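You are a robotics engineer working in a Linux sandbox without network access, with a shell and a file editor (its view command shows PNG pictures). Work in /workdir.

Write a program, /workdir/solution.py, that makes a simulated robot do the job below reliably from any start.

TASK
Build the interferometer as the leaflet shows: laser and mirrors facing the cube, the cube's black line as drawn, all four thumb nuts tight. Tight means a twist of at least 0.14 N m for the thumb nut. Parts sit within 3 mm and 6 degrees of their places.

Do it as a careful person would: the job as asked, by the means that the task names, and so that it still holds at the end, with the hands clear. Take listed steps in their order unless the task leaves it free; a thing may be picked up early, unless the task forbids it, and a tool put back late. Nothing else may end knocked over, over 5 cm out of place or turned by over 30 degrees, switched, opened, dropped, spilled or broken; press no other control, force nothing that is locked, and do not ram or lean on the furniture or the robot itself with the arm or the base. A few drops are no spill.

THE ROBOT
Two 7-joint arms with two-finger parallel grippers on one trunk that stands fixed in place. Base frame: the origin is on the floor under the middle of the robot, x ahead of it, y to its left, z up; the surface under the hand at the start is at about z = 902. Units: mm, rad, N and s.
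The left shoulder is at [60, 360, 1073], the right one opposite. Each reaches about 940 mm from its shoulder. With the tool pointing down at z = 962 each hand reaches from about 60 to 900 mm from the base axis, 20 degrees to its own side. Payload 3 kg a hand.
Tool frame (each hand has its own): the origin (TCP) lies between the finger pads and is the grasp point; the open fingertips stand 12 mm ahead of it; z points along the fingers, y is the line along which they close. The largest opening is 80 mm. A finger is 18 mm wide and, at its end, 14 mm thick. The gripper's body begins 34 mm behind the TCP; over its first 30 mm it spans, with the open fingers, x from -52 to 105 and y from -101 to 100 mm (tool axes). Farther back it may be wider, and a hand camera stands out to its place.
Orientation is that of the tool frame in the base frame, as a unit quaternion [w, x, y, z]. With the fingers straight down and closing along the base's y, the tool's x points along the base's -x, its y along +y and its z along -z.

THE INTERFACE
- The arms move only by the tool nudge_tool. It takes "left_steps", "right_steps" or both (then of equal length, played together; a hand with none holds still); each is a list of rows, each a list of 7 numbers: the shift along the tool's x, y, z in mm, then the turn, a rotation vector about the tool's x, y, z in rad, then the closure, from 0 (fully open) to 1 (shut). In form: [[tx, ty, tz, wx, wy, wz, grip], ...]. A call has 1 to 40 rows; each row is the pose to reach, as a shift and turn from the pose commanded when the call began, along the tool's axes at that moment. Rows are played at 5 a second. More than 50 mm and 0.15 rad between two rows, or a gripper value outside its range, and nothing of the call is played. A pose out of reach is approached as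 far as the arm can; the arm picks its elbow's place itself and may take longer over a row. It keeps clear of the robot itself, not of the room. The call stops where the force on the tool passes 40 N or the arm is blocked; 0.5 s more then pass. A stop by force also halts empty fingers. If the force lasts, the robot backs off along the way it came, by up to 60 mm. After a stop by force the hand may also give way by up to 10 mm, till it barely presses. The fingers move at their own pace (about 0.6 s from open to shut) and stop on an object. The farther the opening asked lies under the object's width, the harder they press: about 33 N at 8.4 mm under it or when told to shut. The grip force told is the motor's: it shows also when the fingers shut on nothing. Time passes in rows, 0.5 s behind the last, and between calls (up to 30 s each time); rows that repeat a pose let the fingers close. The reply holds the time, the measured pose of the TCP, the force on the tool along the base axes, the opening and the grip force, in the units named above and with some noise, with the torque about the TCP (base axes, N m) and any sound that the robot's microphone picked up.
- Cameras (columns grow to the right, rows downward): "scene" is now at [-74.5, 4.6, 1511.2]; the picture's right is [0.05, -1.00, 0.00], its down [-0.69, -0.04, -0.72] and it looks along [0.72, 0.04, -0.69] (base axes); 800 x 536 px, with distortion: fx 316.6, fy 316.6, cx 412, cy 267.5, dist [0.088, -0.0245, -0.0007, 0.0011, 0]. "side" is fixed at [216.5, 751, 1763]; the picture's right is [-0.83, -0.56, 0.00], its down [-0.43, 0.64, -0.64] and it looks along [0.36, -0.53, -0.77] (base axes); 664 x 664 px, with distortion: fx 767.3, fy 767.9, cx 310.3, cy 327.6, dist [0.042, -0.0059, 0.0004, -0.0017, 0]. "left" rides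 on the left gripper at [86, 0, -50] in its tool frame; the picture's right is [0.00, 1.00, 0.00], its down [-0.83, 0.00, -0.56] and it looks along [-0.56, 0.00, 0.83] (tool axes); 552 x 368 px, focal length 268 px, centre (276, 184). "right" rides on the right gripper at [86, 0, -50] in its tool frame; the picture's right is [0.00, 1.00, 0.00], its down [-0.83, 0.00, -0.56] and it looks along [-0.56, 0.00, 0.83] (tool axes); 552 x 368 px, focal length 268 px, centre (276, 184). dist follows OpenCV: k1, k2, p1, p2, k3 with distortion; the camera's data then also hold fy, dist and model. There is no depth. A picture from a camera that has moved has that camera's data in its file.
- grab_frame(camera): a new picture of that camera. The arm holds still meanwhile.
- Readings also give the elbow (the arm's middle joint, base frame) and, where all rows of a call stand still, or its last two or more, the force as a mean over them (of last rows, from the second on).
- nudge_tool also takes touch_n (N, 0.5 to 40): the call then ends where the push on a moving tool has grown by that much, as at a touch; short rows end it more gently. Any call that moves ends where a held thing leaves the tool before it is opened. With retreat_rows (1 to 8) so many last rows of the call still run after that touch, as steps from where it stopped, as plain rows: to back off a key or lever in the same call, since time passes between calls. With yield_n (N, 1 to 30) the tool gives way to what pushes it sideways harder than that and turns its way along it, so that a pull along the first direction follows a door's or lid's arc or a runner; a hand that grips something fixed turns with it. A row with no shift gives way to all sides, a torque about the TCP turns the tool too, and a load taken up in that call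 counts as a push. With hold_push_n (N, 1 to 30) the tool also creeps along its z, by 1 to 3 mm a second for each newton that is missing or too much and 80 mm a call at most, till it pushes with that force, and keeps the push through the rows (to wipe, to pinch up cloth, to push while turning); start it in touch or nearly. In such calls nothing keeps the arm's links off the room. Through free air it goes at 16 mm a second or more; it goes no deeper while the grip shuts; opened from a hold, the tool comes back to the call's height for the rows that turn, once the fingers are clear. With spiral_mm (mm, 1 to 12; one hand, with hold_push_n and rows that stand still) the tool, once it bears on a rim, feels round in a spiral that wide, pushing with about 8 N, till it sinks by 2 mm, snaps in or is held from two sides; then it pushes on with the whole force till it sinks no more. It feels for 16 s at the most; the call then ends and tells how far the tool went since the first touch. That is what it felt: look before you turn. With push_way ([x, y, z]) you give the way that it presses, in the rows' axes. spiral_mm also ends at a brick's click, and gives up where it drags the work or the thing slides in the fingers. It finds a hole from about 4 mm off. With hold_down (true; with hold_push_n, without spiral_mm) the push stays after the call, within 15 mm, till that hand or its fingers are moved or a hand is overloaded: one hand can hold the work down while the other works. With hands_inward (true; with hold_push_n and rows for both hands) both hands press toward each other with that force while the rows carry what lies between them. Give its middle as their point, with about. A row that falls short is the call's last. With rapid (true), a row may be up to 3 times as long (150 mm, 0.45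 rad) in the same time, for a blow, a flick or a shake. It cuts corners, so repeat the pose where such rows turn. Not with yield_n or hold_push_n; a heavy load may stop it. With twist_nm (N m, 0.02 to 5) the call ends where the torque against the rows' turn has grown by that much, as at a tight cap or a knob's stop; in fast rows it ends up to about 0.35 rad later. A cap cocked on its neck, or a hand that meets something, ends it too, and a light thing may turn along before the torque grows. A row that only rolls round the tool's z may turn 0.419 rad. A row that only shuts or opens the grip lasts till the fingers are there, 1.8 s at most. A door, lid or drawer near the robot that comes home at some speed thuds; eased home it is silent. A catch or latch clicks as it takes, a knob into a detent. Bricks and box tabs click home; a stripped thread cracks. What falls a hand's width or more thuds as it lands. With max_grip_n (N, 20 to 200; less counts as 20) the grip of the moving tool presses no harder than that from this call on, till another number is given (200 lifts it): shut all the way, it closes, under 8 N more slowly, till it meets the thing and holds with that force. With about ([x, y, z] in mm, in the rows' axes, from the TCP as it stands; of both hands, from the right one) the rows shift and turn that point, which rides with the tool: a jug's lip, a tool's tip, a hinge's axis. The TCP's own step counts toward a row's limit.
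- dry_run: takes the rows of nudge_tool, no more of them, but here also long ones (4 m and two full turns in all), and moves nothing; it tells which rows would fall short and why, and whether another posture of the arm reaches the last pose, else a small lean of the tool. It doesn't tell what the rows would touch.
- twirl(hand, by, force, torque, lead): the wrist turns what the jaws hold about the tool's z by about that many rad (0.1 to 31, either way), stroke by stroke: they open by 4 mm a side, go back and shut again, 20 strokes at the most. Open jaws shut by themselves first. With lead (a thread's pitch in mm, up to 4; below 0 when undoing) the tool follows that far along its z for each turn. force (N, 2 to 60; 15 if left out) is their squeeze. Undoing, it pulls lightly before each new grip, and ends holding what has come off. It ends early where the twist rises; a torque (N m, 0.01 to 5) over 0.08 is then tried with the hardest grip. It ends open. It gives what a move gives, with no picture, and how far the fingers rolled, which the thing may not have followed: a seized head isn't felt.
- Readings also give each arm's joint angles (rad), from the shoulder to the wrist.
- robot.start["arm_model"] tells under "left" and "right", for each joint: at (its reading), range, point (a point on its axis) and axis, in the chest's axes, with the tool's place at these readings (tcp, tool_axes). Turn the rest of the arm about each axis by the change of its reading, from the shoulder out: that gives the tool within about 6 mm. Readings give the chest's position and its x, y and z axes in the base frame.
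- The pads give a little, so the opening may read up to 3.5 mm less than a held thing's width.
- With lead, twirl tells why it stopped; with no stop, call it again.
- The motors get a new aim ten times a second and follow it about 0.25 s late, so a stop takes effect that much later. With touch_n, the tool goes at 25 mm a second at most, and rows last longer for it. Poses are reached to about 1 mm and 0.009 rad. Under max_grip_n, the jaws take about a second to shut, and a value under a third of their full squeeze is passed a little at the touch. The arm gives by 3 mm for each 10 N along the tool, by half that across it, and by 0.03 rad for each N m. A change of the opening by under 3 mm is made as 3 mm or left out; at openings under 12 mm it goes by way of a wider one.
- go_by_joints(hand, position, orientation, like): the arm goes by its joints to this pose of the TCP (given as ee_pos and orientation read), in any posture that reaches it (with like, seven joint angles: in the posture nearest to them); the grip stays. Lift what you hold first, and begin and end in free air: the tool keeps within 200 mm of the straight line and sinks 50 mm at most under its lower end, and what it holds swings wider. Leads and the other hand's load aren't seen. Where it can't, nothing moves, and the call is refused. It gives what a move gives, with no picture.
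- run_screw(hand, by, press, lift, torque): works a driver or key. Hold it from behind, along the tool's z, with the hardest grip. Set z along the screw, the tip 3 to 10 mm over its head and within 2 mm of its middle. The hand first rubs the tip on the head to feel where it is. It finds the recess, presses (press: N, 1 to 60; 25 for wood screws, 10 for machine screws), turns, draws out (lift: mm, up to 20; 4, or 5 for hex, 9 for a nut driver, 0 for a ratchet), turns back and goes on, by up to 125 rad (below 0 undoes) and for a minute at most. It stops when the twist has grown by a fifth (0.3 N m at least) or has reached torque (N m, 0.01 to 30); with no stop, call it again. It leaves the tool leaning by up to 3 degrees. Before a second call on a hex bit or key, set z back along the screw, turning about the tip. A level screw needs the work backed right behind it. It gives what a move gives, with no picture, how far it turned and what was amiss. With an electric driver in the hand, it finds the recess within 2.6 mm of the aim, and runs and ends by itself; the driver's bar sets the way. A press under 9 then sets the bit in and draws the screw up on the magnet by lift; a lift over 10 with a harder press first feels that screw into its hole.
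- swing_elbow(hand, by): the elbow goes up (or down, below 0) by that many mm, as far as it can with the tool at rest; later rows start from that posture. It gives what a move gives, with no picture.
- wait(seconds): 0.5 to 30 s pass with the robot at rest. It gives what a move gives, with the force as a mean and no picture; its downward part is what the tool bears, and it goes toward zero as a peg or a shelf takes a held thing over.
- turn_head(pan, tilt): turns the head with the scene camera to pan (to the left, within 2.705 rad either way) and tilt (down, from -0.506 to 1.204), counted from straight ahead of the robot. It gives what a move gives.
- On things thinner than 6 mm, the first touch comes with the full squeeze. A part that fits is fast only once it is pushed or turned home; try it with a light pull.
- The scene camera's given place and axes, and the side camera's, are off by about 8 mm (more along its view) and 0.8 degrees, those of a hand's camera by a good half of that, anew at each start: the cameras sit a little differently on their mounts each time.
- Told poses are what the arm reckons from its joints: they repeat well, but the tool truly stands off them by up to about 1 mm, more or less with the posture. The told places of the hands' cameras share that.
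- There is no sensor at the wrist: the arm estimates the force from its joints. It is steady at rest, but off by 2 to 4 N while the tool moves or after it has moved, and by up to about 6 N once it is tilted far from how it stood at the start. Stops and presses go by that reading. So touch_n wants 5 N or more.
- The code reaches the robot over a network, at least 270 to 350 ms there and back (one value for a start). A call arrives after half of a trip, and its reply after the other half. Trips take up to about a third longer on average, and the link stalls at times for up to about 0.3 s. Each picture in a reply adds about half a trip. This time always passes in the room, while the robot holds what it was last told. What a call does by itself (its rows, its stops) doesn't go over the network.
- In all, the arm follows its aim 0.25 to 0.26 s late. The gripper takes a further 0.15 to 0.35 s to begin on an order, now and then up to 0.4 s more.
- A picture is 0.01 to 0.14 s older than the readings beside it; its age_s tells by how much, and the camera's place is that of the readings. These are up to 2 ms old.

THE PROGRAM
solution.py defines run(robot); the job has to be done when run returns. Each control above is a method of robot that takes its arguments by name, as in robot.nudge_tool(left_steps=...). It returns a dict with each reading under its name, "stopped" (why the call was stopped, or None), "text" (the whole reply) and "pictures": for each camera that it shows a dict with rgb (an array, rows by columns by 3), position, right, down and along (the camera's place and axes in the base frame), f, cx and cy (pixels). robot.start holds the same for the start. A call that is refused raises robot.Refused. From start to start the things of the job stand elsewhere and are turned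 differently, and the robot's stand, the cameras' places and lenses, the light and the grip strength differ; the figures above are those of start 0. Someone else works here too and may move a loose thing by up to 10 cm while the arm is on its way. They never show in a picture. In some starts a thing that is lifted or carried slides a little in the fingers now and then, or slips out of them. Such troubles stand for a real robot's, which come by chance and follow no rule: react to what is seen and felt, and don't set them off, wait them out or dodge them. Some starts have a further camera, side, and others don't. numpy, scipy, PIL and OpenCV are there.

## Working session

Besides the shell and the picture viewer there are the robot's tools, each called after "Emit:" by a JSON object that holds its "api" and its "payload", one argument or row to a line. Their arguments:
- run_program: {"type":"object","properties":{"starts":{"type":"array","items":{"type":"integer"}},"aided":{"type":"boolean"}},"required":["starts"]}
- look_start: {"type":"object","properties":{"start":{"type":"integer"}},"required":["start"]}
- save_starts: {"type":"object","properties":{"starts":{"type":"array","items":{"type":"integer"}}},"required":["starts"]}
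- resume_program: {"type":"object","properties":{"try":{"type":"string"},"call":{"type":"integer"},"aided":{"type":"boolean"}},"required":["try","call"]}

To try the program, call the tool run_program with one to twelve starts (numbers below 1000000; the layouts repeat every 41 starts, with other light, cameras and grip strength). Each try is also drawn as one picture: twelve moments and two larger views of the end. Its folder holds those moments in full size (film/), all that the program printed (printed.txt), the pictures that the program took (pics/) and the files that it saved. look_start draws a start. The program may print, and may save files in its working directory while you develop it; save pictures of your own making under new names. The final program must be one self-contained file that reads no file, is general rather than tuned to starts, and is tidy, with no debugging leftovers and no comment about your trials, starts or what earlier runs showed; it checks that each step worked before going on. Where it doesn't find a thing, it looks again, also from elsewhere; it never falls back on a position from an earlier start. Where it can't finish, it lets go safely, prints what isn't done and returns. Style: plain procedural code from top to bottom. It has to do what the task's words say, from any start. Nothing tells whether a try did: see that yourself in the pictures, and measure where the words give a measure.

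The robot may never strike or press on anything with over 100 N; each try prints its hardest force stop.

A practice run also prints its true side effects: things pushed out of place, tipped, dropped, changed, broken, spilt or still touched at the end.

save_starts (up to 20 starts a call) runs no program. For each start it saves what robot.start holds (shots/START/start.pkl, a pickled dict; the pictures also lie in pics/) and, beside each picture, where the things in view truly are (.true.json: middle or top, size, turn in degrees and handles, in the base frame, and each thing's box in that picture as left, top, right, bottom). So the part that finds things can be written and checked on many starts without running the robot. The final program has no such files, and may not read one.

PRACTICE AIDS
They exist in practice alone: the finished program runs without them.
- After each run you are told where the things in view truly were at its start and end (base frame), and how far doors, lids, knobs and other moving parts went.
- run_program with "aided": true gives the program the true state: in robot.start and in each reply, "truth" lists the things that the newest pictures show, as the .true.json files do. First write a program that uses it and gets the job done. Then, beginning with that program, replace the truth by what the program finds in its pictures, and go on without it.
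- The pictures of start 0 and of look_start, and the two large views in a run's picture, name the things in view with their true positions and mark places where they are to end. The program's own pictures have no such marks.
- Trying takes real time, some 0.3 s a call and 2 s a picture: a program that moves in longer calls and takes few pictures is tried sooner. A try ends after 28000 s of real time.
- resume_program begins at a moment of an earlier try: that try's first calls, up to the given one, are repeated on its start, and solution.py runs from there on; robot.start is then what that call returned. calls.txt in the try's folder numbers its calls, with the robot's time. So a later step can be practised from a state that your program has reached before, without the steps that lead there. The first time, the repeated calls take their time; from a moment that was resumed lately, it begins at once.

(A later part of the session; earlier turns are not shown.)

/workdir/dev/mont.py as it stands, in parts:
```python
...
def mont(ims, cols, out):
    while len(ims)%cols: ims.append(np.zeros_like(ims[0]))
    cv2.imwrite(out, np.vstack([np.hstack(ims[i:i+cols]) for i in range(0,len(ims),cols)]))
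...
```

```bash
cd /workdir; ls; ls dev runs shots | head -100; cat dev/geo.py
```

```text
dev
pics
runs
shots
solution.py
start0
v
dev:
base.py
cal0.pkl
cal0.py
g0.py
geo.py
meas.py
mont.py
pins.py
shape.py
truth.py

runs:
002_start1
004_start0
005_start0
006_start0
007_start0

shots:
0
1
10
11
12
13
14
15
16
17
18
19
2
20
21
22
23
24
25
26
27
28
29
3
4
5
6
7
8
9
import itertools

import cv2
import numpy as np
from scipy.spatial.transform import Rotation

inv = np.linalg.inv
norm = np.linalg.norm
EYE = np.eye(3)


def frame(rotation=EYE, origin=(0, 0, 0)):
    out = np.eye(4)
    out[:3, :3] = rotation
    out[:3, 3] = origin
    return out


def turn(vector):
    return cv2.Rodrigues(np.array(vector, float))[0]


def upright(x, y, z, yaw):
    return frame(turn([0, 0, yaw]), (x, y, z))


def twist_to_frame(twist):
    return frame(turn(twist[3:]), twist[:3])


def frame_to_twist(pose):
    return np.r_[pose[:3, 3], Rotation.from_matrix(pose[:3, :3]).as_rotvec()]


def carry(pose, points):
    return np.asarray(points, float) @ pose[:3, :3].T + pose[:3, 3]


def yaw_of(pose):
    return np.arctan2(pose[1, 0] - pose[0, 1], pose[0, 0] + pose[1, 1])


def wrap(angle, period=2 * np.pi):
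    return (angle + period / 2) % period - period / 2


def unit(vectors):
    return vectors / np.maximum(norm(vectors, axis=-1, keepdims=True), 1e-9)


def mirrored(box, axes):
    """A box (x0, x1, y0, y1, z0, z1) together with its mirror images along the given axes."""
    boxes = [list(box)]
    for axis in axes:
        boxes += [b[:2 * axis] + [-b[2 * axis + 1], -b[2 * axis]] + b[2 * axis + 2:] for b in boxes]
    return boxes


def inside(model, points):
    boxes = model['boxes']
    hit = ((points[:, None] > boxes[:, :, 0]) & (points[:, None] < boxes[:, :, 1])).all(2).any(1)
    for axis, centre, radius, low, high in model['rods']:
        across = np.delete(points, axis, 1) - centre
        hit |= (norm(across, axis=1) < radius) & (points[:, axis] > low) & (points[:, axis] < high)
    return hit


def circle(axis, centre, radius, level, count):
    angles = (np.arange(count) + .5) * 2 * np.pi / count
    first, second = np.delete(EYE, axis, 0)
    radial = np.outer(np.cos(angles), first) + np.outer(np.sin(angles), second)
    middle = np.insert(np.array(centre, float), axis, level)
    return middle + radius * radial, np.cross(EYE[axis], radial), radial


def make_model(boxes=(), rods=(), holes=(), marks=(), spacing=2., **more):
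    """Sample the edges of a body made of boxes and rods, with hole rims and printed lines on it.

    A rod is (axis, centre, radius, low, high), a hole (axis, centre, radius, level, side),
    a mark (start, end, face normal). Each sample has a place, a direction and the normals of its two faces.
    """
    model = dict(boxes=np.array(boxes, float).reshape(-1, 3, 2), rods=list(rods), **more)
    rows = []
    for box, axis, i, j in itertools.product(model['boxes'], range(3), (0, 1), (0, 1)):
        a, b = [k for k in range(3) if k != axis]
        count = max(1, round((box[axis, 1] - box[axis, 0]) / spacing))
        points = np.empty((count, 3))
        points[:, axis] = box[axis, 0] + (np.arange(count) + .5) / count * (box[axis, 1] - box[axis, 0])
        points[:, a], points[:, b] = box[a, i], box[b, j]
        n1, n2 = EYE[a] * (2 * i - 1), EYE[b] * (2 * j - 1)
        beside1, beside2, across = [inside(model, points + .2 * d) for d in (n1 - n2, n2 - n1, n1 + n2)]
        for keep, m1, m2, kind in ((~beside1 & ~beside2 & ~across, n1, n2, 0), (beside1 & ~beside2 & across, -n1, n2, 1),
                                   (~beside1 & beside2 & across, n1, -n2, 1)):
            rows += [np.r_[p, EYE[axis], m1, m2, kind] for p in points[keep]]
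    for axis, centre, radius, low, high in model['rods']:
        for level, side in ((low, -1), (high, 1)):
            for p, t, r in zip(*circle(axis, centre, radius, level, max(10, round(8 * radius / spacing)))):
                if not inside(model, (p + .2 * (r + side * EYE[axis]))[None])[0]:
                    rows.append(np.r_[p, t, r, side * EYE[axis], 0])
    for axis, centre, radius, level, side in holes:
        for p, t, r in zip(*circle(axis, centre, radius, level, max(14, round(8 * radius / spacing)))):
            rows.append(np.r_[p, t, side * EYE[axis], side * EYE[axis], 2])
    for start, end, normal in marks:
        along = np.subtract(end, start)
        count = max(1, round(norm(along) / spacing))
        rows += [np.r_[start + along * (k + .5) / count, unit(along), normal, normal, 3] for k in range(count)]
    model['edges'] = np.array(rows).reshape(-1, 13)
    return model


def blocked(model, points, eye):
    """Which of the points the model hides from the eye (all in the model's frame)."""
    rays = eye - points
    rays = np.where(abs(rays) < 1e-9, 1e-9, rays)
    spans = (model['boxes'][None] - points[:, None, :, None]) / rays[:, None, :, None]
    enter, leave = spans.min(3).max(2), spans.max(3).min(2)
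    hit = ((enter < leave) & (leave > 0) & (enter < 1)).any(1)
    for axis, centre, radius, low, high in model['rods']:
        offset, way = np.delete(points, axis, 1) - centre, np.delete(rays, axis, 1)
        a, b = (way ** 2).sum(1), (offset * way).sum(1)
        root = np.sqrt(np.maximum(b * b - a * ((offset ** 2).sum(1) - radius ** 2), 0))
        ends = (np.array([low, high]) - points[:, axis, None]) / rays[:, axis, None]
        enter, leave = np.maximum((-b - root) / a, ends.min(1)), np.minimum((-b + root) / a, ends.max(1))
        hit |= (enter < leave) & (leave > 0) & (enter < 1)
    return hit


def project(view, points):
    """Pixels of points given in the camera's frame."""
    return points[..., :2] / np.maximum(points[..., 2:], 1.) * view['f'] + view['centre']


def visible_edges(model, pose, view, others=()):
    """The model's edge samples that the view shows; others are (model, pose) pairs that may hide them."""
    to_camera = inv(view['camera']) @ pose
    eye = inv(to_camera)[:3, 3]
    rows = [model['edges']]
    for axis, centre, radius, low, high in model['rods']:
        offset = np.delete(eye, axis) - centre
        opening = np.arccos(min(radius / max(norm(offset), 1e-6), 1.))
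        levels = np.arange(low + 1, high - .5, 2.)
        for angle in np.arctan2(offset[1], offset[0]) + np.array([-opening, opening]):
            radial = np.insert([np.cos(angle), np.sin(angle)], axis, 0)
            points = np.insert(np.array(centre, float), axis, 0) + radius * radial + np.outer(levels, EYE[axis])
            rows.append(np.c_[points, np.tile(np.r_[EYE[axis], radial, radial, 4], (len(levels), 1))])
    rows = np.vstack(rows)
    sight = unit(eye - rows[:, :3])
    face1, face2, kind = (sight * rows[:, 6:9]).sum(1), (sight * rows[:, 9:12]).sum(1), rows[:, 12]
    keep = np.where(kind == 0, np.maximum(face1, face2) > .05, (np.minimum(face1, face2) > .15) | (kind == 4))
    keep &= abs((sight * rows[:, 3:6]).sum(1)) < .96
    place = carry(to_camera, rows[:, :3])
    pixel = project(view, place)
    keep &= (place[:, 2] > 20) & (pixel > 4).all(1) & (pixel < np.array(view['image'].shape[1::-1]) - 5).all(1)
    rows = rows[keep]
    lifted = rows[:, :3] + .3 * (rows[:, 6:9] + rows[:, 9:12])
    keep = ~blocked(model, lifted, eye)
    for other, place in list(others) + view['fingers']:
        relative = inv(place) @ pose
        keep &= ~blocked(other, carry(relative, lifted), carry(relative, eye))
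    return rows[keep]


def edge_pixels(rows, to_camera, view):
    """Pixels of edge samples and the edges' unit normals in the picture."""
    pixel = project(view, carry(to_camera, rows[:, :3]))
    along = unit(project(view, carry(to_camera, rows[:, :3] + .1 * rows[:, 3:6])) - pixel)
    return pixel, along[:, ::-1] * [-1, 1]


def edge_candidates(view, pixel, normal, reach, length):
    """The three best brightness or colour steps across each edge sample: their offsets and strengths."""
    steps = np.arange(-reach - 1.5, reach + 1.6, .5)
    along = normal[:, ::-1] * [-1, 1]
    profile = 0
    for k in np.linspace(-length, length, 5):
        grid = (pixel[:, None] + steps[:, None] * normal[:, None] + k * along[:, None]).astype(np.float32)
        profile = profile + cv2.remap(view['image'], grid[..., 0], grid[..., 1], cv2.INTER_CUBIC, borderMode=cv2.BORDER_REPLICATE) / 5
    slope = norm(profile[:, 4:] + profile[:, 3:-1] - profile[:, 1:-3] - profile[:, :-4], axis=2) / 2
    before, at, after = slope[:, :-2], slope[:, 1:-1], slope[:, 2:]
    strength = np.where((at >= before) & (at > after), at, 0)
    offset = steps[3:-3] + .25 * (before - after) / np.minimum(before - 2 * at + after, -1e-6)
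    best = np.argsort(-strength, axis=1)[:, :3]
    strength = np.take_along_axis(strength, best, 1)
    return np.where(strength > 0, np.take_along_axis(offset, best, 1), 0), strength
```

```bash
cd /workdir; cat dev/base.py; cat dev/shape.py; cat dev/truth.py; cat dev/mont.py; cat solution.py | tail -60
```

```text
import numpy as np, cv2, pickle, time
from scipy.spatial.transform import Rotation as Rot
S = {}
def q2R(q):
    return Rot.from_quat([q[1], q[2], q[3], q[0]]).as_matrix()
def Rz(a):
    c, s = np.cos(a), np.sin(a)
    return np.array([[c, -s, 0], [s, c, 0], [0, 0, 1.]])
DOWN = np.diag([-1., 1., -1.])
def down(yaw=0., pitch=0.):
    return Rz(yaw) @ Rot.from_rotvec([0, -pitch, 0]).as_matrix() @ DOWN
def init(robot):
    S['robot'] = robot; S['r'] = robot.start; S['grip'] = {'left': 0., 'right': 0.}; S['n'] = 0; S['pics'] = []
def pose(h):
    r = S['r']
    return np.array(r[h + '_ee_pos'], float), q2R(r[h + '_orientation'])
def move(h, p, R=None, grip=None, step=45., turn=0.14, hold=0, **kw):
    p0, R0 = pose(h)
    if R is None: R = R0
    if grip is not None: S['grip'][h] = grip
    d = R0.T @ (np.array(p, float) - p0)
    w = Rot.from_matrix(R0.T @ R).as_rotvec()
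    n = int(max(1, np.ceil(np.linalg.norm(d) / step), np.ceil(np.linalg.norm(w) / turn)))
    assert n + hold <= 40
    rows = [list(d * min(k, n) / n) + list(w * min(k, n) / n) + [S['grip'][h]] for k in range(1, n + hold + 1)]
    r = S['robot'].nudge_tool(**{h + '_steps': [[float(v) for v in row] for row in rows]}, **kw)
    S['r'] = r
    p1, R1 = pose(h)
    print('move', h, np.round(p, 1), 'err', np.round(p1 - p, 1), np.round(Rot.from_matrix(R1 @ R.T).as_rotvec(), 4), 'F', r[h + '_ft_force'], 'w', r[h + '_width'], r['stopped'], list(r.get('pictures', {})), 't', r['time'])
    return r
def snap(h, tag=''):
    r = S['robot'].grab_frame(camera=h)
    pic = dict(r['pictures'][h]); pic['tag'] = tag; pic['cam'] = h
    if h + '_ee_pos' in r: S['r'] = r
    if h in ('left', 'right'): pic['tcp'], pic['R'] = pose(h); pic['width'] = S['r'][h + '_width']
    pic['truth'] = r.get('truth')
    S['pics'].append(pic)
    return pic
def dump():
    pickle.dump(S['pics'], open('pics.pkl', 'wb'))
def look_at(h, target, dist, yaw, pitch):
    R = down(yaw, pitch)
    al = R @ np.array([-0.5592, 0, 0.829])
    cam = np.array(target, float) - al * dist
    return cam - R @ np.array([86., 0, -50]), R
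import sys; sys.path.insert(0,'dev')
from geo import *
import pickle
from scipy.optimize import least_squares
from mont import mont
from meas import P, Xof
np.set_printoptions(precision=2,suppress=True,linewidth=170)
def fingers(w):
    h=w/2
    return make_model(mirrored((-10,10,h-.5,h+15,-12,13),[1])+mirrored((-12,12,h+5,h+30,-34,-8),[1]))
def mkview(p):
    im=p['rgb'].astype(np.float32)
    im=np.sqrt(im+8)*16
    y=im.mean(2,keepdims=True)
    return dict(image=(y+.7*(im-y))/np.sqrt(3).astype(np.float32),rgb=p['rgb'],camera=p['C'].copy(),f=268.,centre=np.array([275.5,183.5]),fingers=[(fingers(p['width']),frame(p['R'],p['tcp']))])
def draw(view,items,half=100,z=3,gam=.6,c=None):
    M=inv(view['camera'])@items[0][1]
    if c is None: c=np.round(project(view,carry(M,items[0][0]['edges'][:,:3].mean(0))))
    im=cv2.getRectSubPix(np.ascontiguousarray(view['rgb'][...,::-1]),(2*half+1,2*half+1),(float(c[0]),float(c[1])))
    im=cv2.resize((255*(im/255.)**gam).astype(np.uint8),None,fx=z,fy=z,interpolation=cv2.INTER_CUBIC)
    for m,X in items:
        rows=visible_edges(m,X,view); uv,n=edge_pixels(rows,inv(view['camera'])@X,view)
        for q in (uv-c+half+.5)*z-.5: cv2.circle(im,(int(round(q[0])),int(round(q[1]))),1,(0,255,0),-1)
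    return np.ascontiguousarray(im[::-1,::-1])
def shapefit(fn,g0,ids,X0,fixed=(),Rs=(6,4,3,2,1.5),sv=1.):
    names=list(g0); g=np.array([g0[k] for k in names],float); g00=g.copy()
    V=[mkview(P[i]) for i in ids]; C0=[v['camera'] for v in V]; nv=len(V); ng=len(g)
    x=np.zeros(ng+6+6*nv)
    for it,R in enumerate(Rs):
        m=fn(**dict(zip(names,g))); X=X0@twist_to_frame(x[ng:ng+6])
        obs=[]
        for i,v in enumerate(V):
            v['camera']=C0[i]@twist_to_frame(x[ng+6+6*i:][:6])
            rows=visible_edges(m,X,v); uv,n=edge_pixels(rows,inv(v['camera'])@X,v)
            D=np.zeros((len(rows),3,ng))
            for k in range(ng):
                g2=g.copy(); g2[k]+=1e-3; r2=visible_edges(fn(**dict(zip(names,g2))),X,v)
                from scipy.spatial import cKDTree
                dd,ii=cKDTree(r2[:,:12]).query(rows[:,:12]); D[:,:,k]=np.where(dd[:,None]<.01,(r2[ii,:3]-rows[:,:3])/1e-3,0)
            off,st=edge_candidates(v,uv,n,R,2)
            sc=np.sqrt(st)*np.exp(-off**2/(2*(R*.6)**2)); b=sc.argmax(1); r=np.arange(len(b))
            w=st[r,b]/(st[r,b]+10)
            obs.append((rows[:,:3],D,uv+n*off[r,b][:,None],n,w))
        gl=g.copy()
        def f(x):
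            X=X0@twist_to_frame(x[ng:ng+6]); out=[]
            for i,(p,D,o,n,w) in enumerate(obs):
                M=inv(C0[i]@twist_to_frame(x[ng+6+6*i:][:6]))@X
                out.append(w*((project(V[i],carry(M,p+D@(g00+x[:ng]-gl)))-o)*n).sum(1))
            return np.concatenate(out+[x[:ng]*np.array([100 if k in fixed or it==0 else .2 for k in names]),x[ng:ng+6]/[5,5,2,.1,.1,.1],(x[ng+6:].reshape(-1,6)/[.5,.5,.3,.002,.002,.002]/sv).ravel()])
        x=least_squares(f,x,loss='soft_l1',f_scale=.25,x_scale='jac',max_nfev=8).x; g=g00+x[:ng]
    print(fn.__name__,{k:round(float(a),2) for k,a in zip(names,g)},'pose',x[ng:ng+3],np.degrees(x[ng+3:ng+6]),'res',np.median(abs(f(x)))*1.48)
    m=fn(**dict(zip(names,g))); X=X0@twist_to_frame(x[ng:ng+6])
    return [draw(v,[(m,X)],95,2) for v in V]
def mount(x0,x1,x2,x3,x4,y1,y2,y3,yf,zf,zb,zt,h1,h2,r,kr,kx,ky1,kz1,ky2,kz2):
    return make_model([(x3,x4,-yf,yf,0,zf),(x0,x3,-y3,y3,0,zb),(x2,x3,-y2,y2,zb,zt)]+mirrored((x0,x3,y2,y3,zb,zt),[1])+mirrored((x0,x1,y1,y2,zb,zt),[1]),[(0,(ky1,kz1),kr,x3,kx),(0,(ky2,kz2),kr,x3,kx)],[(2,(h1,0),r,zf,1),(2,(h2,0),r,zf,1)])
def holder(xb,x1,x2,y1,y2,y3,zb,zt,h,r):
    return make_model([(-xb,xb,-y3,y3,0,zb)]+mirrored((-x2,x2,y2,y3,zb,zt),[1])+mirrored((x1,x2,y1,y2,zb,zt),[0,1]),[],[(2,(0,s*h),r,zb,1) for s in(-1,1)])
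def prism(xb,yb,zb,a,b,zt,h,r):
    return make_model([(-xb,xb,-yb,yb,0,zb)]+mirrored((a,b,-b,b,zb,zt),[0])+mirrored((-a,a,a,b,zb,zt),[1]),[],[(2,(0,s*h),r,zb,1) for s in(-1,1)])
def cube(a,z,l,w):
    return make_model([(-a,a,-a,a,0,z)],marks=[((-l+s*w,-l-s*w,z),(l+s*w,l-s*w,z),(0,0,1)) for s in (-1,1)])
def screen(xb,yb,zb,xs,ys,zt,h,r):
    return make_model([(-xb,xb,-yb,yb,0,zb),(-xs,xs,-ys,ys,zb,zt)],[],[(2,(s*h,0),r,zb,1) for s in(-1,1)])
def riser(xb,yb,zb,x0,x1,x2,y1,y2,zt,h,r):
    return make_model([(-xb,xb,-yb,yb,0,zb)]+mirrored((x1,x2,-y2,y2,zb,zt),[0])+mirrored((x0,x1,y1,y2,zb,zt),[0,1]),[],[(2,(0,s*h),r,zb,1) for s in(-1,1)])
def laser(x,y,z,nr,nx,nz,t0,t1,ty):
    tr=[(t0,-ty,z),(t0,ty,z),(t1,0,z)]
    return make_model([(-x,x,-y,y,0,z)],[(0,(0,nz),nr,x,nx)],marks=[(tr[i-1],tr[i],(0,0,1)) for i in range(3)])
def bridge(x,y1,y2,zb,zt,h,r):
    return make_model([(-x,x,-y2,y2,zb,zt)]+mirrored((-x,x,y1,y2,0,zb),[1]),[],[(2,(0,s*h),r,zt,1) for s in(-1,1)])
def nut(r0,r1,z1,zt,r):
    return make_model([],[(2,(0,0),r0,0,z1),(2,(0,0),r1,z1,zt)],[(2,(0,0),r,zt,1)])
def cell(x,y,z):
    return make_model([(-x,x,-y,y,18,z)])
if __name__=='__main__':
    ims=[]
    ims+=shapefit(mount,dict(x0=-37.5,x1=-34,x2=-24,x3=-20,x4=37.5,y1=15.8,y2=20.8,y3=23.8,yf=20,zf=8,zb=19,zt=45,h1=-4.5,h2=23.5,r=3.5,kr=5,kx=-10.5,ky1=-13,kz1=38,ky2=14,kz2=24),range(57,62),Xof(0,'cell mount',1),['zt'])
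    ims+=shapefit(holder,dict(xb=12,x1=5.2,x2=8.8,y1=15.8,y2=20.8,y3=23.8,zb=19,zt=45,h=14,r=3.5),range(9,14),Xof(0,'lens holder'),['zt'])
    ims+=shapefit(prism,dict(xb=16.5,yb=27,zb=27,a=13.5,b=16.5,zt=32,h=21,r=3.5),range(14,19),Xof(0,'prism table'),['zt'])
    ims+=shapefit(cube,dict(a=12.5,z=25,l=11,w=1),range(19,24),Xof(0,'splitter cube'),['l'])
    mont(ims,5,'v/a.png'); ims=[]
    ims+=shapefit(screen,dict(xb=40,yb=12,zb=10,xs=28,ys=2,zt=68,h=33,r=3.5),range(24,29),Xof(0,'viewing screen')@frame(origin=(0,0,1)),['zt'])
    ims+=shapefit(riser,dict(xb=36,yb=29.5,zb=26,x0=14,x1=33,x2=36,y1=15,y2=18,zt=31,h=22,r=3.5),list(range(29,33))+[32],Xof(0,'laser riser')@frame(origin=(0,0,1)),['zt'])
    ims+=shapefit(laser,dict(x=32,y=14,z=28,nr=7,nx=40,nz=14,t0=14,t1=28,ty=8),range(33,38),Xof(0,'laser head')@frame(origin=(-4,0,0)),[])
    ims+=shapefit(bridge,dict(x=9,y1=15,y2=31,zb=28,zt=36,h=23,r=3.5),range(38,43),Xof(0,'clamp bridge'),['zt'])
    ims+=shapefit(nut,dict(r0=7,r1=11,z1=8,zt=21,r=3),range(70,75),Xof(0,'thumb nut'),['zt'])
    mont(ims,5,'v/b.png')
import json, numpy as np
def truth(s):
    best=[]
    for c in ('scene','side','left','right'):
        t=json.load(open(f'/workdir/shots/{s}/pics/000_{c}.true.json'))['things']
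        for x in t:
            if not any(x['name']==b['name'] and x['centre']==b['centre'] for b in best): best.append(x)
    return best
import pickle, numpy as np, cv2, sys
def mont(ims, cols, out):
    while len(ims)%cols: ims.append(np.zeros_like(ims[0]))
    cv2.imwrite(out, np.vstack([np.hstack(ims[i:i+cols]) for i in range(0,len(ims),cols)]))
def crop(p, half=100, z=2.4, gam=1., c=(276,184)):
    im=cv2.getRectSubPix(np.ascontiguousarray(p['rgb'][...,::-1]),(2*half,2*half),(float(c[0]),float(c[1])))
    im=(255*(im/255.)**gam).astype(np.uint8)
    return cv2.resize(im[::-1,::-1],None,fx=z,fy=z,interpolation=cv2.INTER_CUBIC)
    p0, R0 = pose(h)
    if R is None: R = R0
    if grip is not None: S['grip'][h] = grip
    d = R0.T @ (np.array(p, float) - p0)
    w = Rot.from_matrix(R0.T @ R).as_rotvec()
    n = int(max(1, np.ceil(np.linalg.norm(d) / step), np.ceil(np.linalg.norm(w) / turn)))
    assert n + hold <= 40
    rows = [list(d * min(k, n) / n) + list(w * min(k, n) / n) + [S['grip'][h]] for k in range(1, n + hold + 1)]
    r = S['robot'].nudge_tool(**{h + '_steps': [[float(v) for v in row] for row in rows]}, **kw)
    S['r'] = r
    p1, R1 = pose(h)
    print('move', h, np.round(p, 1), 'err', np.round(p1 - p, 1), np.round(Rot.from_matrix(R1 @ R.T).as_rotvec(), 4), 'F', r[h + '_ft_force'], 'w', r[h + '_width'], r['stopped'], list(r.get('pictures', {})), 't', r['time'])
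    return r
def snap(h, tag=''):
    r = S['robot'].grab_frame(camera=h)
    pic = dict(r['pictures'][h]); pic['tag'] = tag; pic['cam'] = h
    if h + '_ee_pos' in r: S['r'] = r
    if h in ('left', 'right'): pic['tcp'], pic['R'] = pose(h); pic['width'] = S['r'][h + '_width']
    pic['truth'] = r.get('truth')
    S['pics'].append(pic)
    return pic
def dump():
    pickle.dump(S['pics'], open('pics.pkl', 'wb'))
def look_at(h, target, dist, yaw, pitch):
    R = down(yaw, pitch)
    al = R @ np.array([-0.5592, 0, 0.829])
    cam = np.array(target, float) - al * dist
    return cam - R @ np.array([86., 0, -50]), R
def run(robot):
    init(robot)
    h = 'left'
    move('left', [600, 100, 1050], down(0.5))
    p0, R0 = pose(h)
    cum = np.zeros(6); L = []
    def raw(tag, *ds, **kw):
        r = robot.nudge_tool(left_steps=[[float(v) for v in d] + [0] for d in ds], **kw); S['r'] = r
        cum[:] += ds[-1]
        p1, R1 = pose(h)
        L.append((tag, cum.copy(), np.r_[R0.T @ (p1 - p0), Rot.from_matrix(R0.T @ R1).as_rotvec()], r['left_joint angles'], r['left_ft_force']))
    e = np.eye(6)
    for k in range(25): raw('x+', .2 * e[0])
    for k in range(25): raw('x-', -.2 * e[0])
    rng = np.random.default_rng(0)
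    for k in range(12):
        d = np.r_[rng.uniform(-4, 4, 3), 0, 0, 0]
        raw('outback', d, 0 * d)
    for k in range(12):
        d = np.r_[0, 0, -4, 0, 0, 0]
        raw('updown', d, 0 * d)
    for k in range(12):
        d = np.r_[rng.uniform(-4, 4, 3), 0, 0, 0]
        raw('slowback', d, d / 2, d / 4, d / 8, d / 16, 0 * d, 0 * d)
    for k in range(12):
        raw('dither', *[np.r_[np.array([np.cos(j * 2.4), np.sin(j * 2.4), np.cos(j * 1.7)]) * 1.5 * (1 - j / 11), 0, 0, 0] for j in range(12)])
    for k in range(12): raw('rz', .002 * e[5])
    for k in range(10):
        d = np.r_[0, 0, 0, rng.uniform(-.04, .04, 3)]
        raw('rotback', d, 0 * d)
    for k in range(10): raw('descend', *[e[2] * (j + 1) for j in range(4)], touch_n=8)
    pickle.dump(L, open('log.pkl', 'wb'))
```

View /workdir/start0/pics/000_side.png

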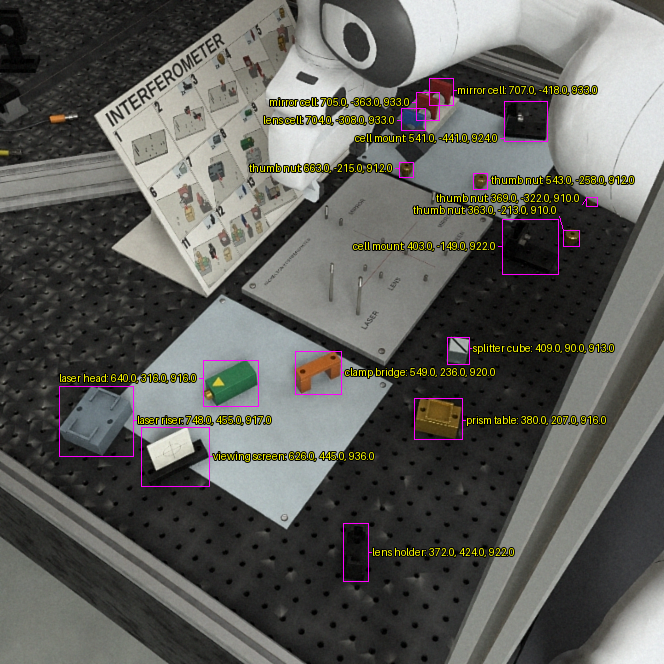

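View /workdir/start0/pics/000_scene.png

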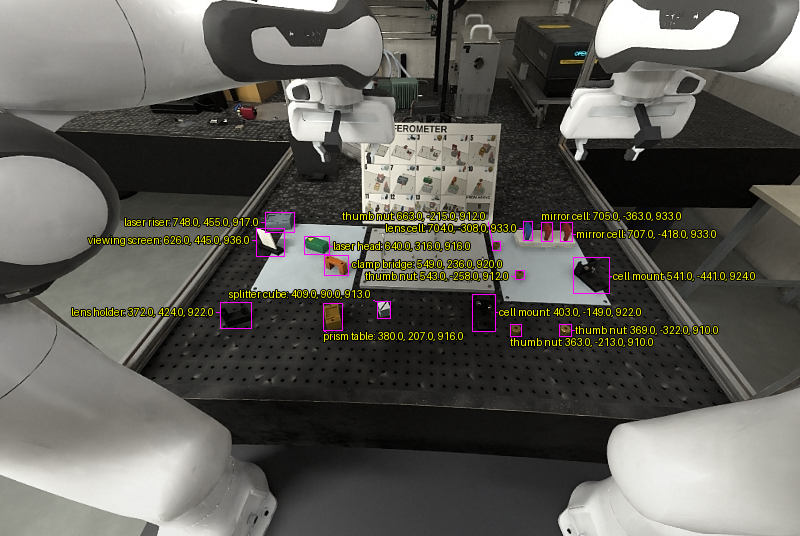

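```bash
cd /workdir; cat dev/cal0.py; cat dev/meas.py; cat dev/g0.py; cat shots/0/pics/000_scene.true.json | head -80; ls v
```

```text
import sys; sys.path.insert(0,'dev')
from g0 import *
P=pickle.load(open('runs/005_start0/pics.pkl','rb'))
NOM=T(np.array([[0,1,0],[-.827,0,-.5622],[-.5622,0,.827]]).T,(86,0,-50.8))
# plate frame: origin red cross on top face, x ahead, y left
def pts(g):
    x0,x1,y0,y1=g
    L=[((x0,y0),(x1,y0),0,(0,-1)),((x0,y1),(x1,y1),0,(0,1)),((x0,y0),(x0,y1),0,(-1,0)),((x1,y0),(x1,y1),0,(1,0)),((-65,0),(75,0),1,(0,1)),((0,-70),(0,100),1,(1,0))]
    Pp=[];N=[];K=[]
    for a,b,k,n in L:
        f=np.linspace(.03,.97,40)[:,None]
        Pp.append(np.c_[np.array(a)+f*(np.array(b)-a),np.zeros(40)]);N+=[(*n,0)]*40;K+=[k]*40
    return np.vstack(Pp),np.array(N,float),np.array(K)
res={}
for hand,ids in (('left',range(9)),('right',range(43,52))):
  for mode in ('cam','tcp','free'):
    V=[P[i] for i in ids]
    base=[told(p) if mode!='tcp' else T(p['R'],p['tcp'])@NOM for p in V]
    nv=len(V)
    x=np.r_[np.zeros(6),[590,-32,910,0,0,0],[-100,150,-155,205],[268,275.5,183.5,0],np.zeros(6*nv)]
    if res: x[:16]=res['x'][:16]; x[:6]*=(res['hand']==hand)
    def cams(x): return [b@ex(x[:6])@ex(x[20+6*i:26+6*i]) for i,b in enumerate(base)]
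    x0=x.copy()
    for R in (14,10,6,3,2,2):
        Pp,N,K=pts(x[12:16]); obs=[]
        for p,C in zip(V,cams(x)):
            M=inv(C)@ex(x[6:12]); Q=ap(M,Pp); uv=proj(Q,x[16:20]); t=proj(ap(M,Pp+np.cross(N,[0,0,1])*.1),x[16:20])-uv
            n=np.c_[t[:,1],-t[:,0]]; n/=np.linalg.norm(n,axis=1)[:,None]
            n*=np.sign(((proj(ap(M,Pp+N*.1),x[16:20])-uv)*n).sum(1))[:,None]
            cp=inv(M)[:3,3]
            ok=(Q[:,2]>30)&(uv[:,0]>8)&(uv[:,0]<544)&(uv[:,1]>8)&((uv[:,1]<268)|((abs(uv[:,0]-296)<85)&(uv[:,1]<360)))&((K==1)|(((cp-Pp)*N).sum(1)<0))
            im=p['rgb'].astype(np.float32)
            s,pr=profiles(im,uv,n,R+2)
            g=pr.mean(2); e=g[:,2:-6]-g[:,6:-2]; e=g[:,3:-5]-g[:,5:-3]
            red=pr[...,0]-pr[...,1] if R>3 else -pr[...,1]
            rd=red[:,4:-4]-.5*(red[:,:-8]+red[:,8:])
            d,st=peak(s[4:-4],np.where(K[:,None]==1,rd,e))
            ok&=st>np.where(K==1,6,25)
            obs.append((ok,uv+n*d[:,None],n))
        def f(x):
            Pp=pts(x[12:16])[0]
            r=[((proj(ap(inv(C)@ex(x[6:12]),Pp),x[16:20])-o[1])*o[2]).sum(1)[o[0]] for C,o in zip(cams(x),obs)]
            fr=mode=='free' and R<6
            return np.concatenate(r+[x[:3]/10,x[3:6]/.03,(x[16:20]-[268,275.5,183.5,0])*np.array([1,1,1,10])*(.02 if fr else 100),(x[20:].reshape(-1,6)/([2,2,2,.01,.01,.01] if fr else [.001]*3+[1e-6]*3)).ravel()])
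        x=least_squares(f,x,loss='soft_l1',f_scale=max(.2,R/8),x_scale='jac',max_nfev=15).x
    r=f(x)[:-10-6*nv]
    print(hand,mode,len(r),np.median(abs(r))*1.48,x[:3],x[3:6]*1000,x[6:9],x[9:12]*1000,x[12:20])
    if mode=='free': print(x[20:].reshape(-1,6)*[1,1,1,1000,1000,1000])
    res.update(x=x,hand=hand); res[hand,mode]=(x,cams(x))
pickle.dump(res,open('dev/cal0.pkl','wb'))
import sys; sys.path.insert(0,'dev')
from g0 import *
from mont import mont
NOM=T(np.array([[0,1,0],[-.827,0,-.5622],[-.5622,0,.827]]).T,(86,0,-50.8))
P=pickle.load(open('runs/005_start0/pics.pkl','rb'))
res=pickle.load(open('dev/cal0.pkl','rb'))
for p in P:
    p['C']=T(p['R'],p['tcp'])@NOM@ex(res[p['cam'],'tcp'][0][:6])
def Rz(a): return Rot.from_euler('z',a,degrees=True).as_matrix()
def ortho(p,X,z,half=45,sc=5,gam=.6,axis=2):
    g=np.arange(-half*sc,half*sc)/sc
    a,b=np.meshgrid(g,-g)
    W={2:np.stack([a,b,z+0*a],-1),0:np.stack([z+0*a,a,b+half-10],-1),1:np.stack([a,z+0*a,b+half-10],-1)}[axis]
    uv=proj(ap(inv(p['C'])@X,W)).astype(np.float32)
    im=cv2.remap(np.ascontiguousarray((255*(p['rgb'][...,::-1]/255.)**gam).astype(np.uint8)),uv[...,0],uv[...,1],cv2.INTER_CUBIC)
    for k in range(-half//10*10,half+1,10):
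        c=int((k+half)*sc); 
        ov=im.copy(); cv2.line(ov,(c,0),(c,9999),(0,255,255),1); c2=int((half-k)*sc) if axis==2 else int((2*half-10-(k+30))*sc); cv2.line(ov,(0,c2),(9999,c2),(0,255,255),1)
        im=cv2.addWeighted(im,.75,ov,.25,0)
        cv2.putText(im,str(k),(c-8,12),0,.35,(0,255,255)); cv2.putText(im,str(k if axis==2 else k+30),(0,c2+4),0,.35,(0,255,255))
    cv2.putText(im,f'{"xyz"[axis]}={z}',(30,30),0,.5,(0,255,0))
    return im
def Xof(p,name,k=0):
    t=[t for t in P[0]['truth'] if t['name']==name][k]
    return T(Rz(t['yaw']),t['centre'][:2]+[t['foot_top_z'][0]])
if __name__=='__main__':
    X=Xof(P[57],'cell mount',1); X0=Xof(P[57],'cell mount',0); H=Xof(P[9],'lens holder')
    mont([ortho(P[57],X,8),ortho(P[57],X,45),ortho(P[52],X0,45),ortho(P[60],X,24,axis=1),ortho(P[58],X,-19,axis=0),ortho(P[9],H,45),ortho(P[10],H,12,axis=0),ortho(P[11],H,24,axis=1)],4,'v/a.png')
import numpy as np, cv2, pickle
from scipy.spatial.transform import Rotation as Rot
from scipy.optimize import least_squares
np.set_printoptions(precision=3,suppress=True,linewidth=170)
def T(R=np.eye(3), p=(0,0,0)):
    M=np.eye(4); M[:3,:3]=R; M[:3,3]=p; return M
def ex(v):
    return T(cv2.Rodrigues(np.array(v[3:6],float))[0], v[:3])
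def lg(M):
    return np.r_[M[:3,3], Rot.from_matrix(M[:3,:3]).as_rotvec()]
def ap(M,P): return P@M[:3,:3].T+M[:3,3]
inv=np.linalg.inv
def told(p):
    R=np.array([p['right'],p['down'],p['along']]).T
    u,_,vt=np.linalg.svd(R); return T(u@vt,p['position'])
def proj(Q,k=(268,275.5,183.5,0)):
    x=Q[...,:2]/Q[...,2:]
    x=x*(1+k[3]*(x**2).sum(-1,keepdims=True))
    return x*k[0]+np.array(k[1:3])
def profiles(img,uv,n,R,tw=2,step=.5):
    s=np.arange(-R,R+1e-6,step); t=np.stack([-n[:,1],n[:,0]],1)
    acc=0
    for k in range(-tw,tw+1):
        g=(uv[:,None]+s[None,:,None]*n[:,None]+k*t[:,None]).astype(np.float32)
        acc=acc+cv2.remap(img,g[...,0],g[...,1],cv2.INTER_CUBIC,borderMode=cv2.BORDER_REPLICATE)
    return s,acc/(2*tw+1)
def peak(s,g):
    i=np.clip(g.argmax(1),1,g.shape[1]-2); r=np.arange(len(g))
    a,b,c=g[r,i-1],g[r,i],g[r,i+1]
    d=np.clip(.5*(a-c)/np.minimum(a-2*b+c,-1e-9),-1,1)
    return s[i]+d*(s[1]-s[0]),b
{"time_s": 0.0, "things": [{"name": "cell mount", "centre": [403.0, -149.0, 922.0], "size": [75.0, 48.0, 45.0], "yaw": -177.0, "tilt": 0, "foot_top_z": [900.0, 945.0], "box": [472, 294, 495, 331]}, {"name": "cell mount", "centre": [541.0, -441.0, 924.0], "size": [75.0, 48.0, 45.0], "yaw": -156.0, "tilt": 0, "foot_top_z": [902.0, 947.0], "box": [573, 257, 609, 293]}, {"name": "mirror cell", "centre": [705.0, -363.0, 933.0], "size": [9.0, 40.0, 54.0], "yaw": -89.0, "tilt": 0, "foot_top_z": [906.0, 960.0], "box": [541, 222, 552, 241]}, {"name": "mirror cell", "centre": [707.0, -418.0, 933.0], "size": [9.0, 40.0, 54.0], "yaw": -89.0, "tilt": 0, "foot_top_z": [906.0, 960.0], "box": [560, 222, 572, 241]}, {"name": "lens cell", "centre": [704.0, -308.0, 933.0], "size": [9.0, 40.0, 54.0], "yaw": -89.0, "tilt": 0, "foot_top_z": [906.0, 960.0], "box": [523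, 221, 532, 240]}, {"name": "lens holder", "centre": [372.0, 424.0, 922.0], "size": [24.0, 48.0, 45.0], "yaw": -154.0, "tilt": 0, "foot_top_z": [900.0, 945.0], "box": [220, 302, 251, 328]}, {"name": "prism table", "centre": [380.0, 207.0, 916.0], "size": [33.0, 54.0, 32.0], "yaw": -71.0, "tilt": 0, "foot_top_z": [900.0, 932.0], "box": [323, 303, 342, 330]}, {"name": "splitter cube", "centre": [409.0, 90.0, 913.0], "size": [25.0, 25.0, 25.0], "yaw": -68.0, "tilt": 0, "foot_top_z": [900.0, 925.0], "box": [377, 301, 390, 318]}, {"name": "viewing screen", "centre": [626.0, 445.0, 936.0], "size": [80.0, 24.0, 68.0], "yaw": 63.0, "tilt": 2, "foot_top_z": [900.0, 971.0], "box": [256, 228, 284, 256]}, {"name": "laser riser", "centre": [748.0, 455.0, 917.0], "size": [72.0, 59.0, 31.0], "yaw": 99.0, "tilt": 2, "foot_top_z": [900.0, 934.0], "box": [265, 212, 294, 232]}, {"name": "laser head", "centre": [640.0, 316.0, 916.0], "size": [72.0, 28.0, 28.0], "yaw": 67.0, "tilt": 0, "foot_top_z": [902.0, 930.0], "box": [304, 236, 329, 254]}, {"name": "clamp bridge", "centre": [549.0, 236.0, 920.0], "size": [18.0, 62.0, 36.0], "yaw": 154.0, "tilt": 0, "foot_top_z": [902.0, 938.0], "box": [324, 255, 348, 275]}, {"name": "thumb nut", "centre": [363.0, -213.0, 910.0], "size": [22.0, 22.0, 21.0], "yaw": 71.0, "tilt": 0, "foot_top_z": [900.0, 921.0], "box": [510, 324, 521, 336]}, {"name": "thumb nut", "centre": [543.0, -258.0, 912.0], "size": [22.0, 22.0, 21.0], "yaw": -81.0, "tilt": 0, "foot_top_z": [902.0, 923.0], "box": [515, 270, 524, 279]}, {"name": "thumb nut", "centre": [663.0, -215.0, 912.0], "size": [22.0, 22.0, 21.0], "yaw": -99.0, "tilt": 0, "foot_top_z": [902.0, 923.0], "box": [492, 241, 500, 250]}, {"name": "thumb nut", "centre": [369.0, -322.0, 910.0], "size": [22.0, 22.0, 21.0],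 "yaw": 7.0, "tilt": 0, "foot_top_z": [900.0, 921.0], "box": [559, 324, 571, 336]}]}a.png
b.png
c.png
m.png
r0.png
r1.png
r2.png
```

```bash
cd /workdir; cat > dev/t1.py <<'E'
import sys; sys.path.insert(0,'dev')
from geo import *
import pickle
from mont import mont
ims=[]
for s in range(30):
    st=pickle.load(open(f'shots/{s}/start.pkl','rb')); p=st['pictures']['scene']
    if s<8: print(s,{k:(np.round(v,3).tolist() if k not in('model',) else v) for k,v in p.items() if k in('f','fy','cx','cy','dist','model','position')},p['rgb'].shape,st['left_ee_pos'],st['right_ee_pos'])
    x,y=np.meshgrid(np.arange(1200,150,-4.),np.arange(900,-900,-4.),indexing='ij')
    W=np.stack([x,y,912+0*x],-1).reshape(-1,3)
    Q=(W-p['position'])@np.array([p['right'],p['down'],p['along']]).T
    K=np.array([[p['f'],0,p['cx']-.5],[0,p.get('fy',p['f']),p['cy']-.5],[0,0,1]])
    uv=cv2.projectPoints(Q,np.zeros(3),np.zeros(3),K,np.array(p.get('dist',[0]*5),float))[0].reshape(*x.shape,2).astype(np.float32)
    ims.append(cv2.remap(np.ascontiguousarray(p['rgb'][...,::-1]),uv[...,0],uv[...,1],cv2.INTER_LINEAR))
print({pickle.load(open(f'shots/{s}/start.pkl','rb'))['pictures']['scene'].get('model') for s in range(30)})
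mont(ims[:16],4,'v/a.png')
E
python dev/t1.py
```

```text
0 {'position': [-74.5, 4.6, 1511.2], 'f': 316.6, 'cx': 412.0, 'cy': 267.5, 'fy': 316.6, 'dist': [0.088, -0.024, -0.001, 0.001, 0.0], 'model': 'radial'} (536, 800, 3) [571.1, 167.3, 1216.8] [569.5, -355.3, 1232.0]
1 {'position': [-74.5, -14.2, 1512.9], 'f': 365.7, 'cx': 412.0, 'cy': 267.5, 'fy': 365.7, 'dist': [0.088, -0.024, -0.001, 0.001, 0.0], 'model': 'radial'} (536, 800, 3) [620.8, 36.7, 1218.8] [414.5, -386.8, 1280.0]
2 {'position': [-75.1, -4.9, 1510.3], 'f': 404.7, 'cx': 412.0, 'cy': 267.5, 'fy': 404.7, 'dist': [0.088, -0.024, -0.001, 0.001, 0.0], 'model': 'radial'} (536, 800, 3) [484.0, 30.0, 1285.5] [414.3, -348.8, 1188.5]
3 {'position': [-75.8, 20.3, 1512.6], 'f': 311.3, 'cx': 412.0, 'cy': 267.5, 'fy': 311.3, 'dist': [0.088, -0.024, -0.001, 0.001, 0.0], 'model': 'radial'} (536, 800, 3) [497.3, 233.1, 1181.9] [576.0, -298.2, 1260.6]
4 {'position': [-74.6, -4.6, 1511.0], 'f': 336.7, 'cx': 412.0, 'cy': 267.5, 'fy': 336.7, 'dist': [0.088, -0.024, -0.001, 0.001, 0.0], 'model': 'radial'} (536, 800, 3) [625.8, 129.2, 1188.6] [527.3, -437.9, 1195.3]
5 {'position': [-73.0, -5.2, 1513.8], 'f': 322.8, 'cx': 412.0, 'cy': 267.5, 'fy': 322.8, 'dist': [0.088, -0.024, -0.001, 0.001, 0.0], 'model': 'radial'} (536, 800, 3) [622.1, 220.4, 1259.0] [498.3, -229.4, 1253.6]
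6 {'position': [-77.3, 7.4, 1506.8], 'f': 337.2, 'cx': 412.0, 'cy': 267.5, 'fy': 337.2, 'dist': [0.088, -0.024, -0.001, 0.001, 0.0], 'model': 'radial'} (536, 800, 3) [525.9, 174.4, 1237.0] [518.1, -300.3, 1258.7]
7 {'position': [-71.0, 5.2, 1517.8], 'f': 323.4, 'cx': 412.0, 'cy': 267.5, 'fy': 323.4, 'dist': [0.088, -0.024, -0.001, 0.001, 0.0], 'model': 'radial'} (536, 800, 3) [470.7, 117.8, 1274.4] [501.1, -329.9, 1232.5]
{'radial'}
```

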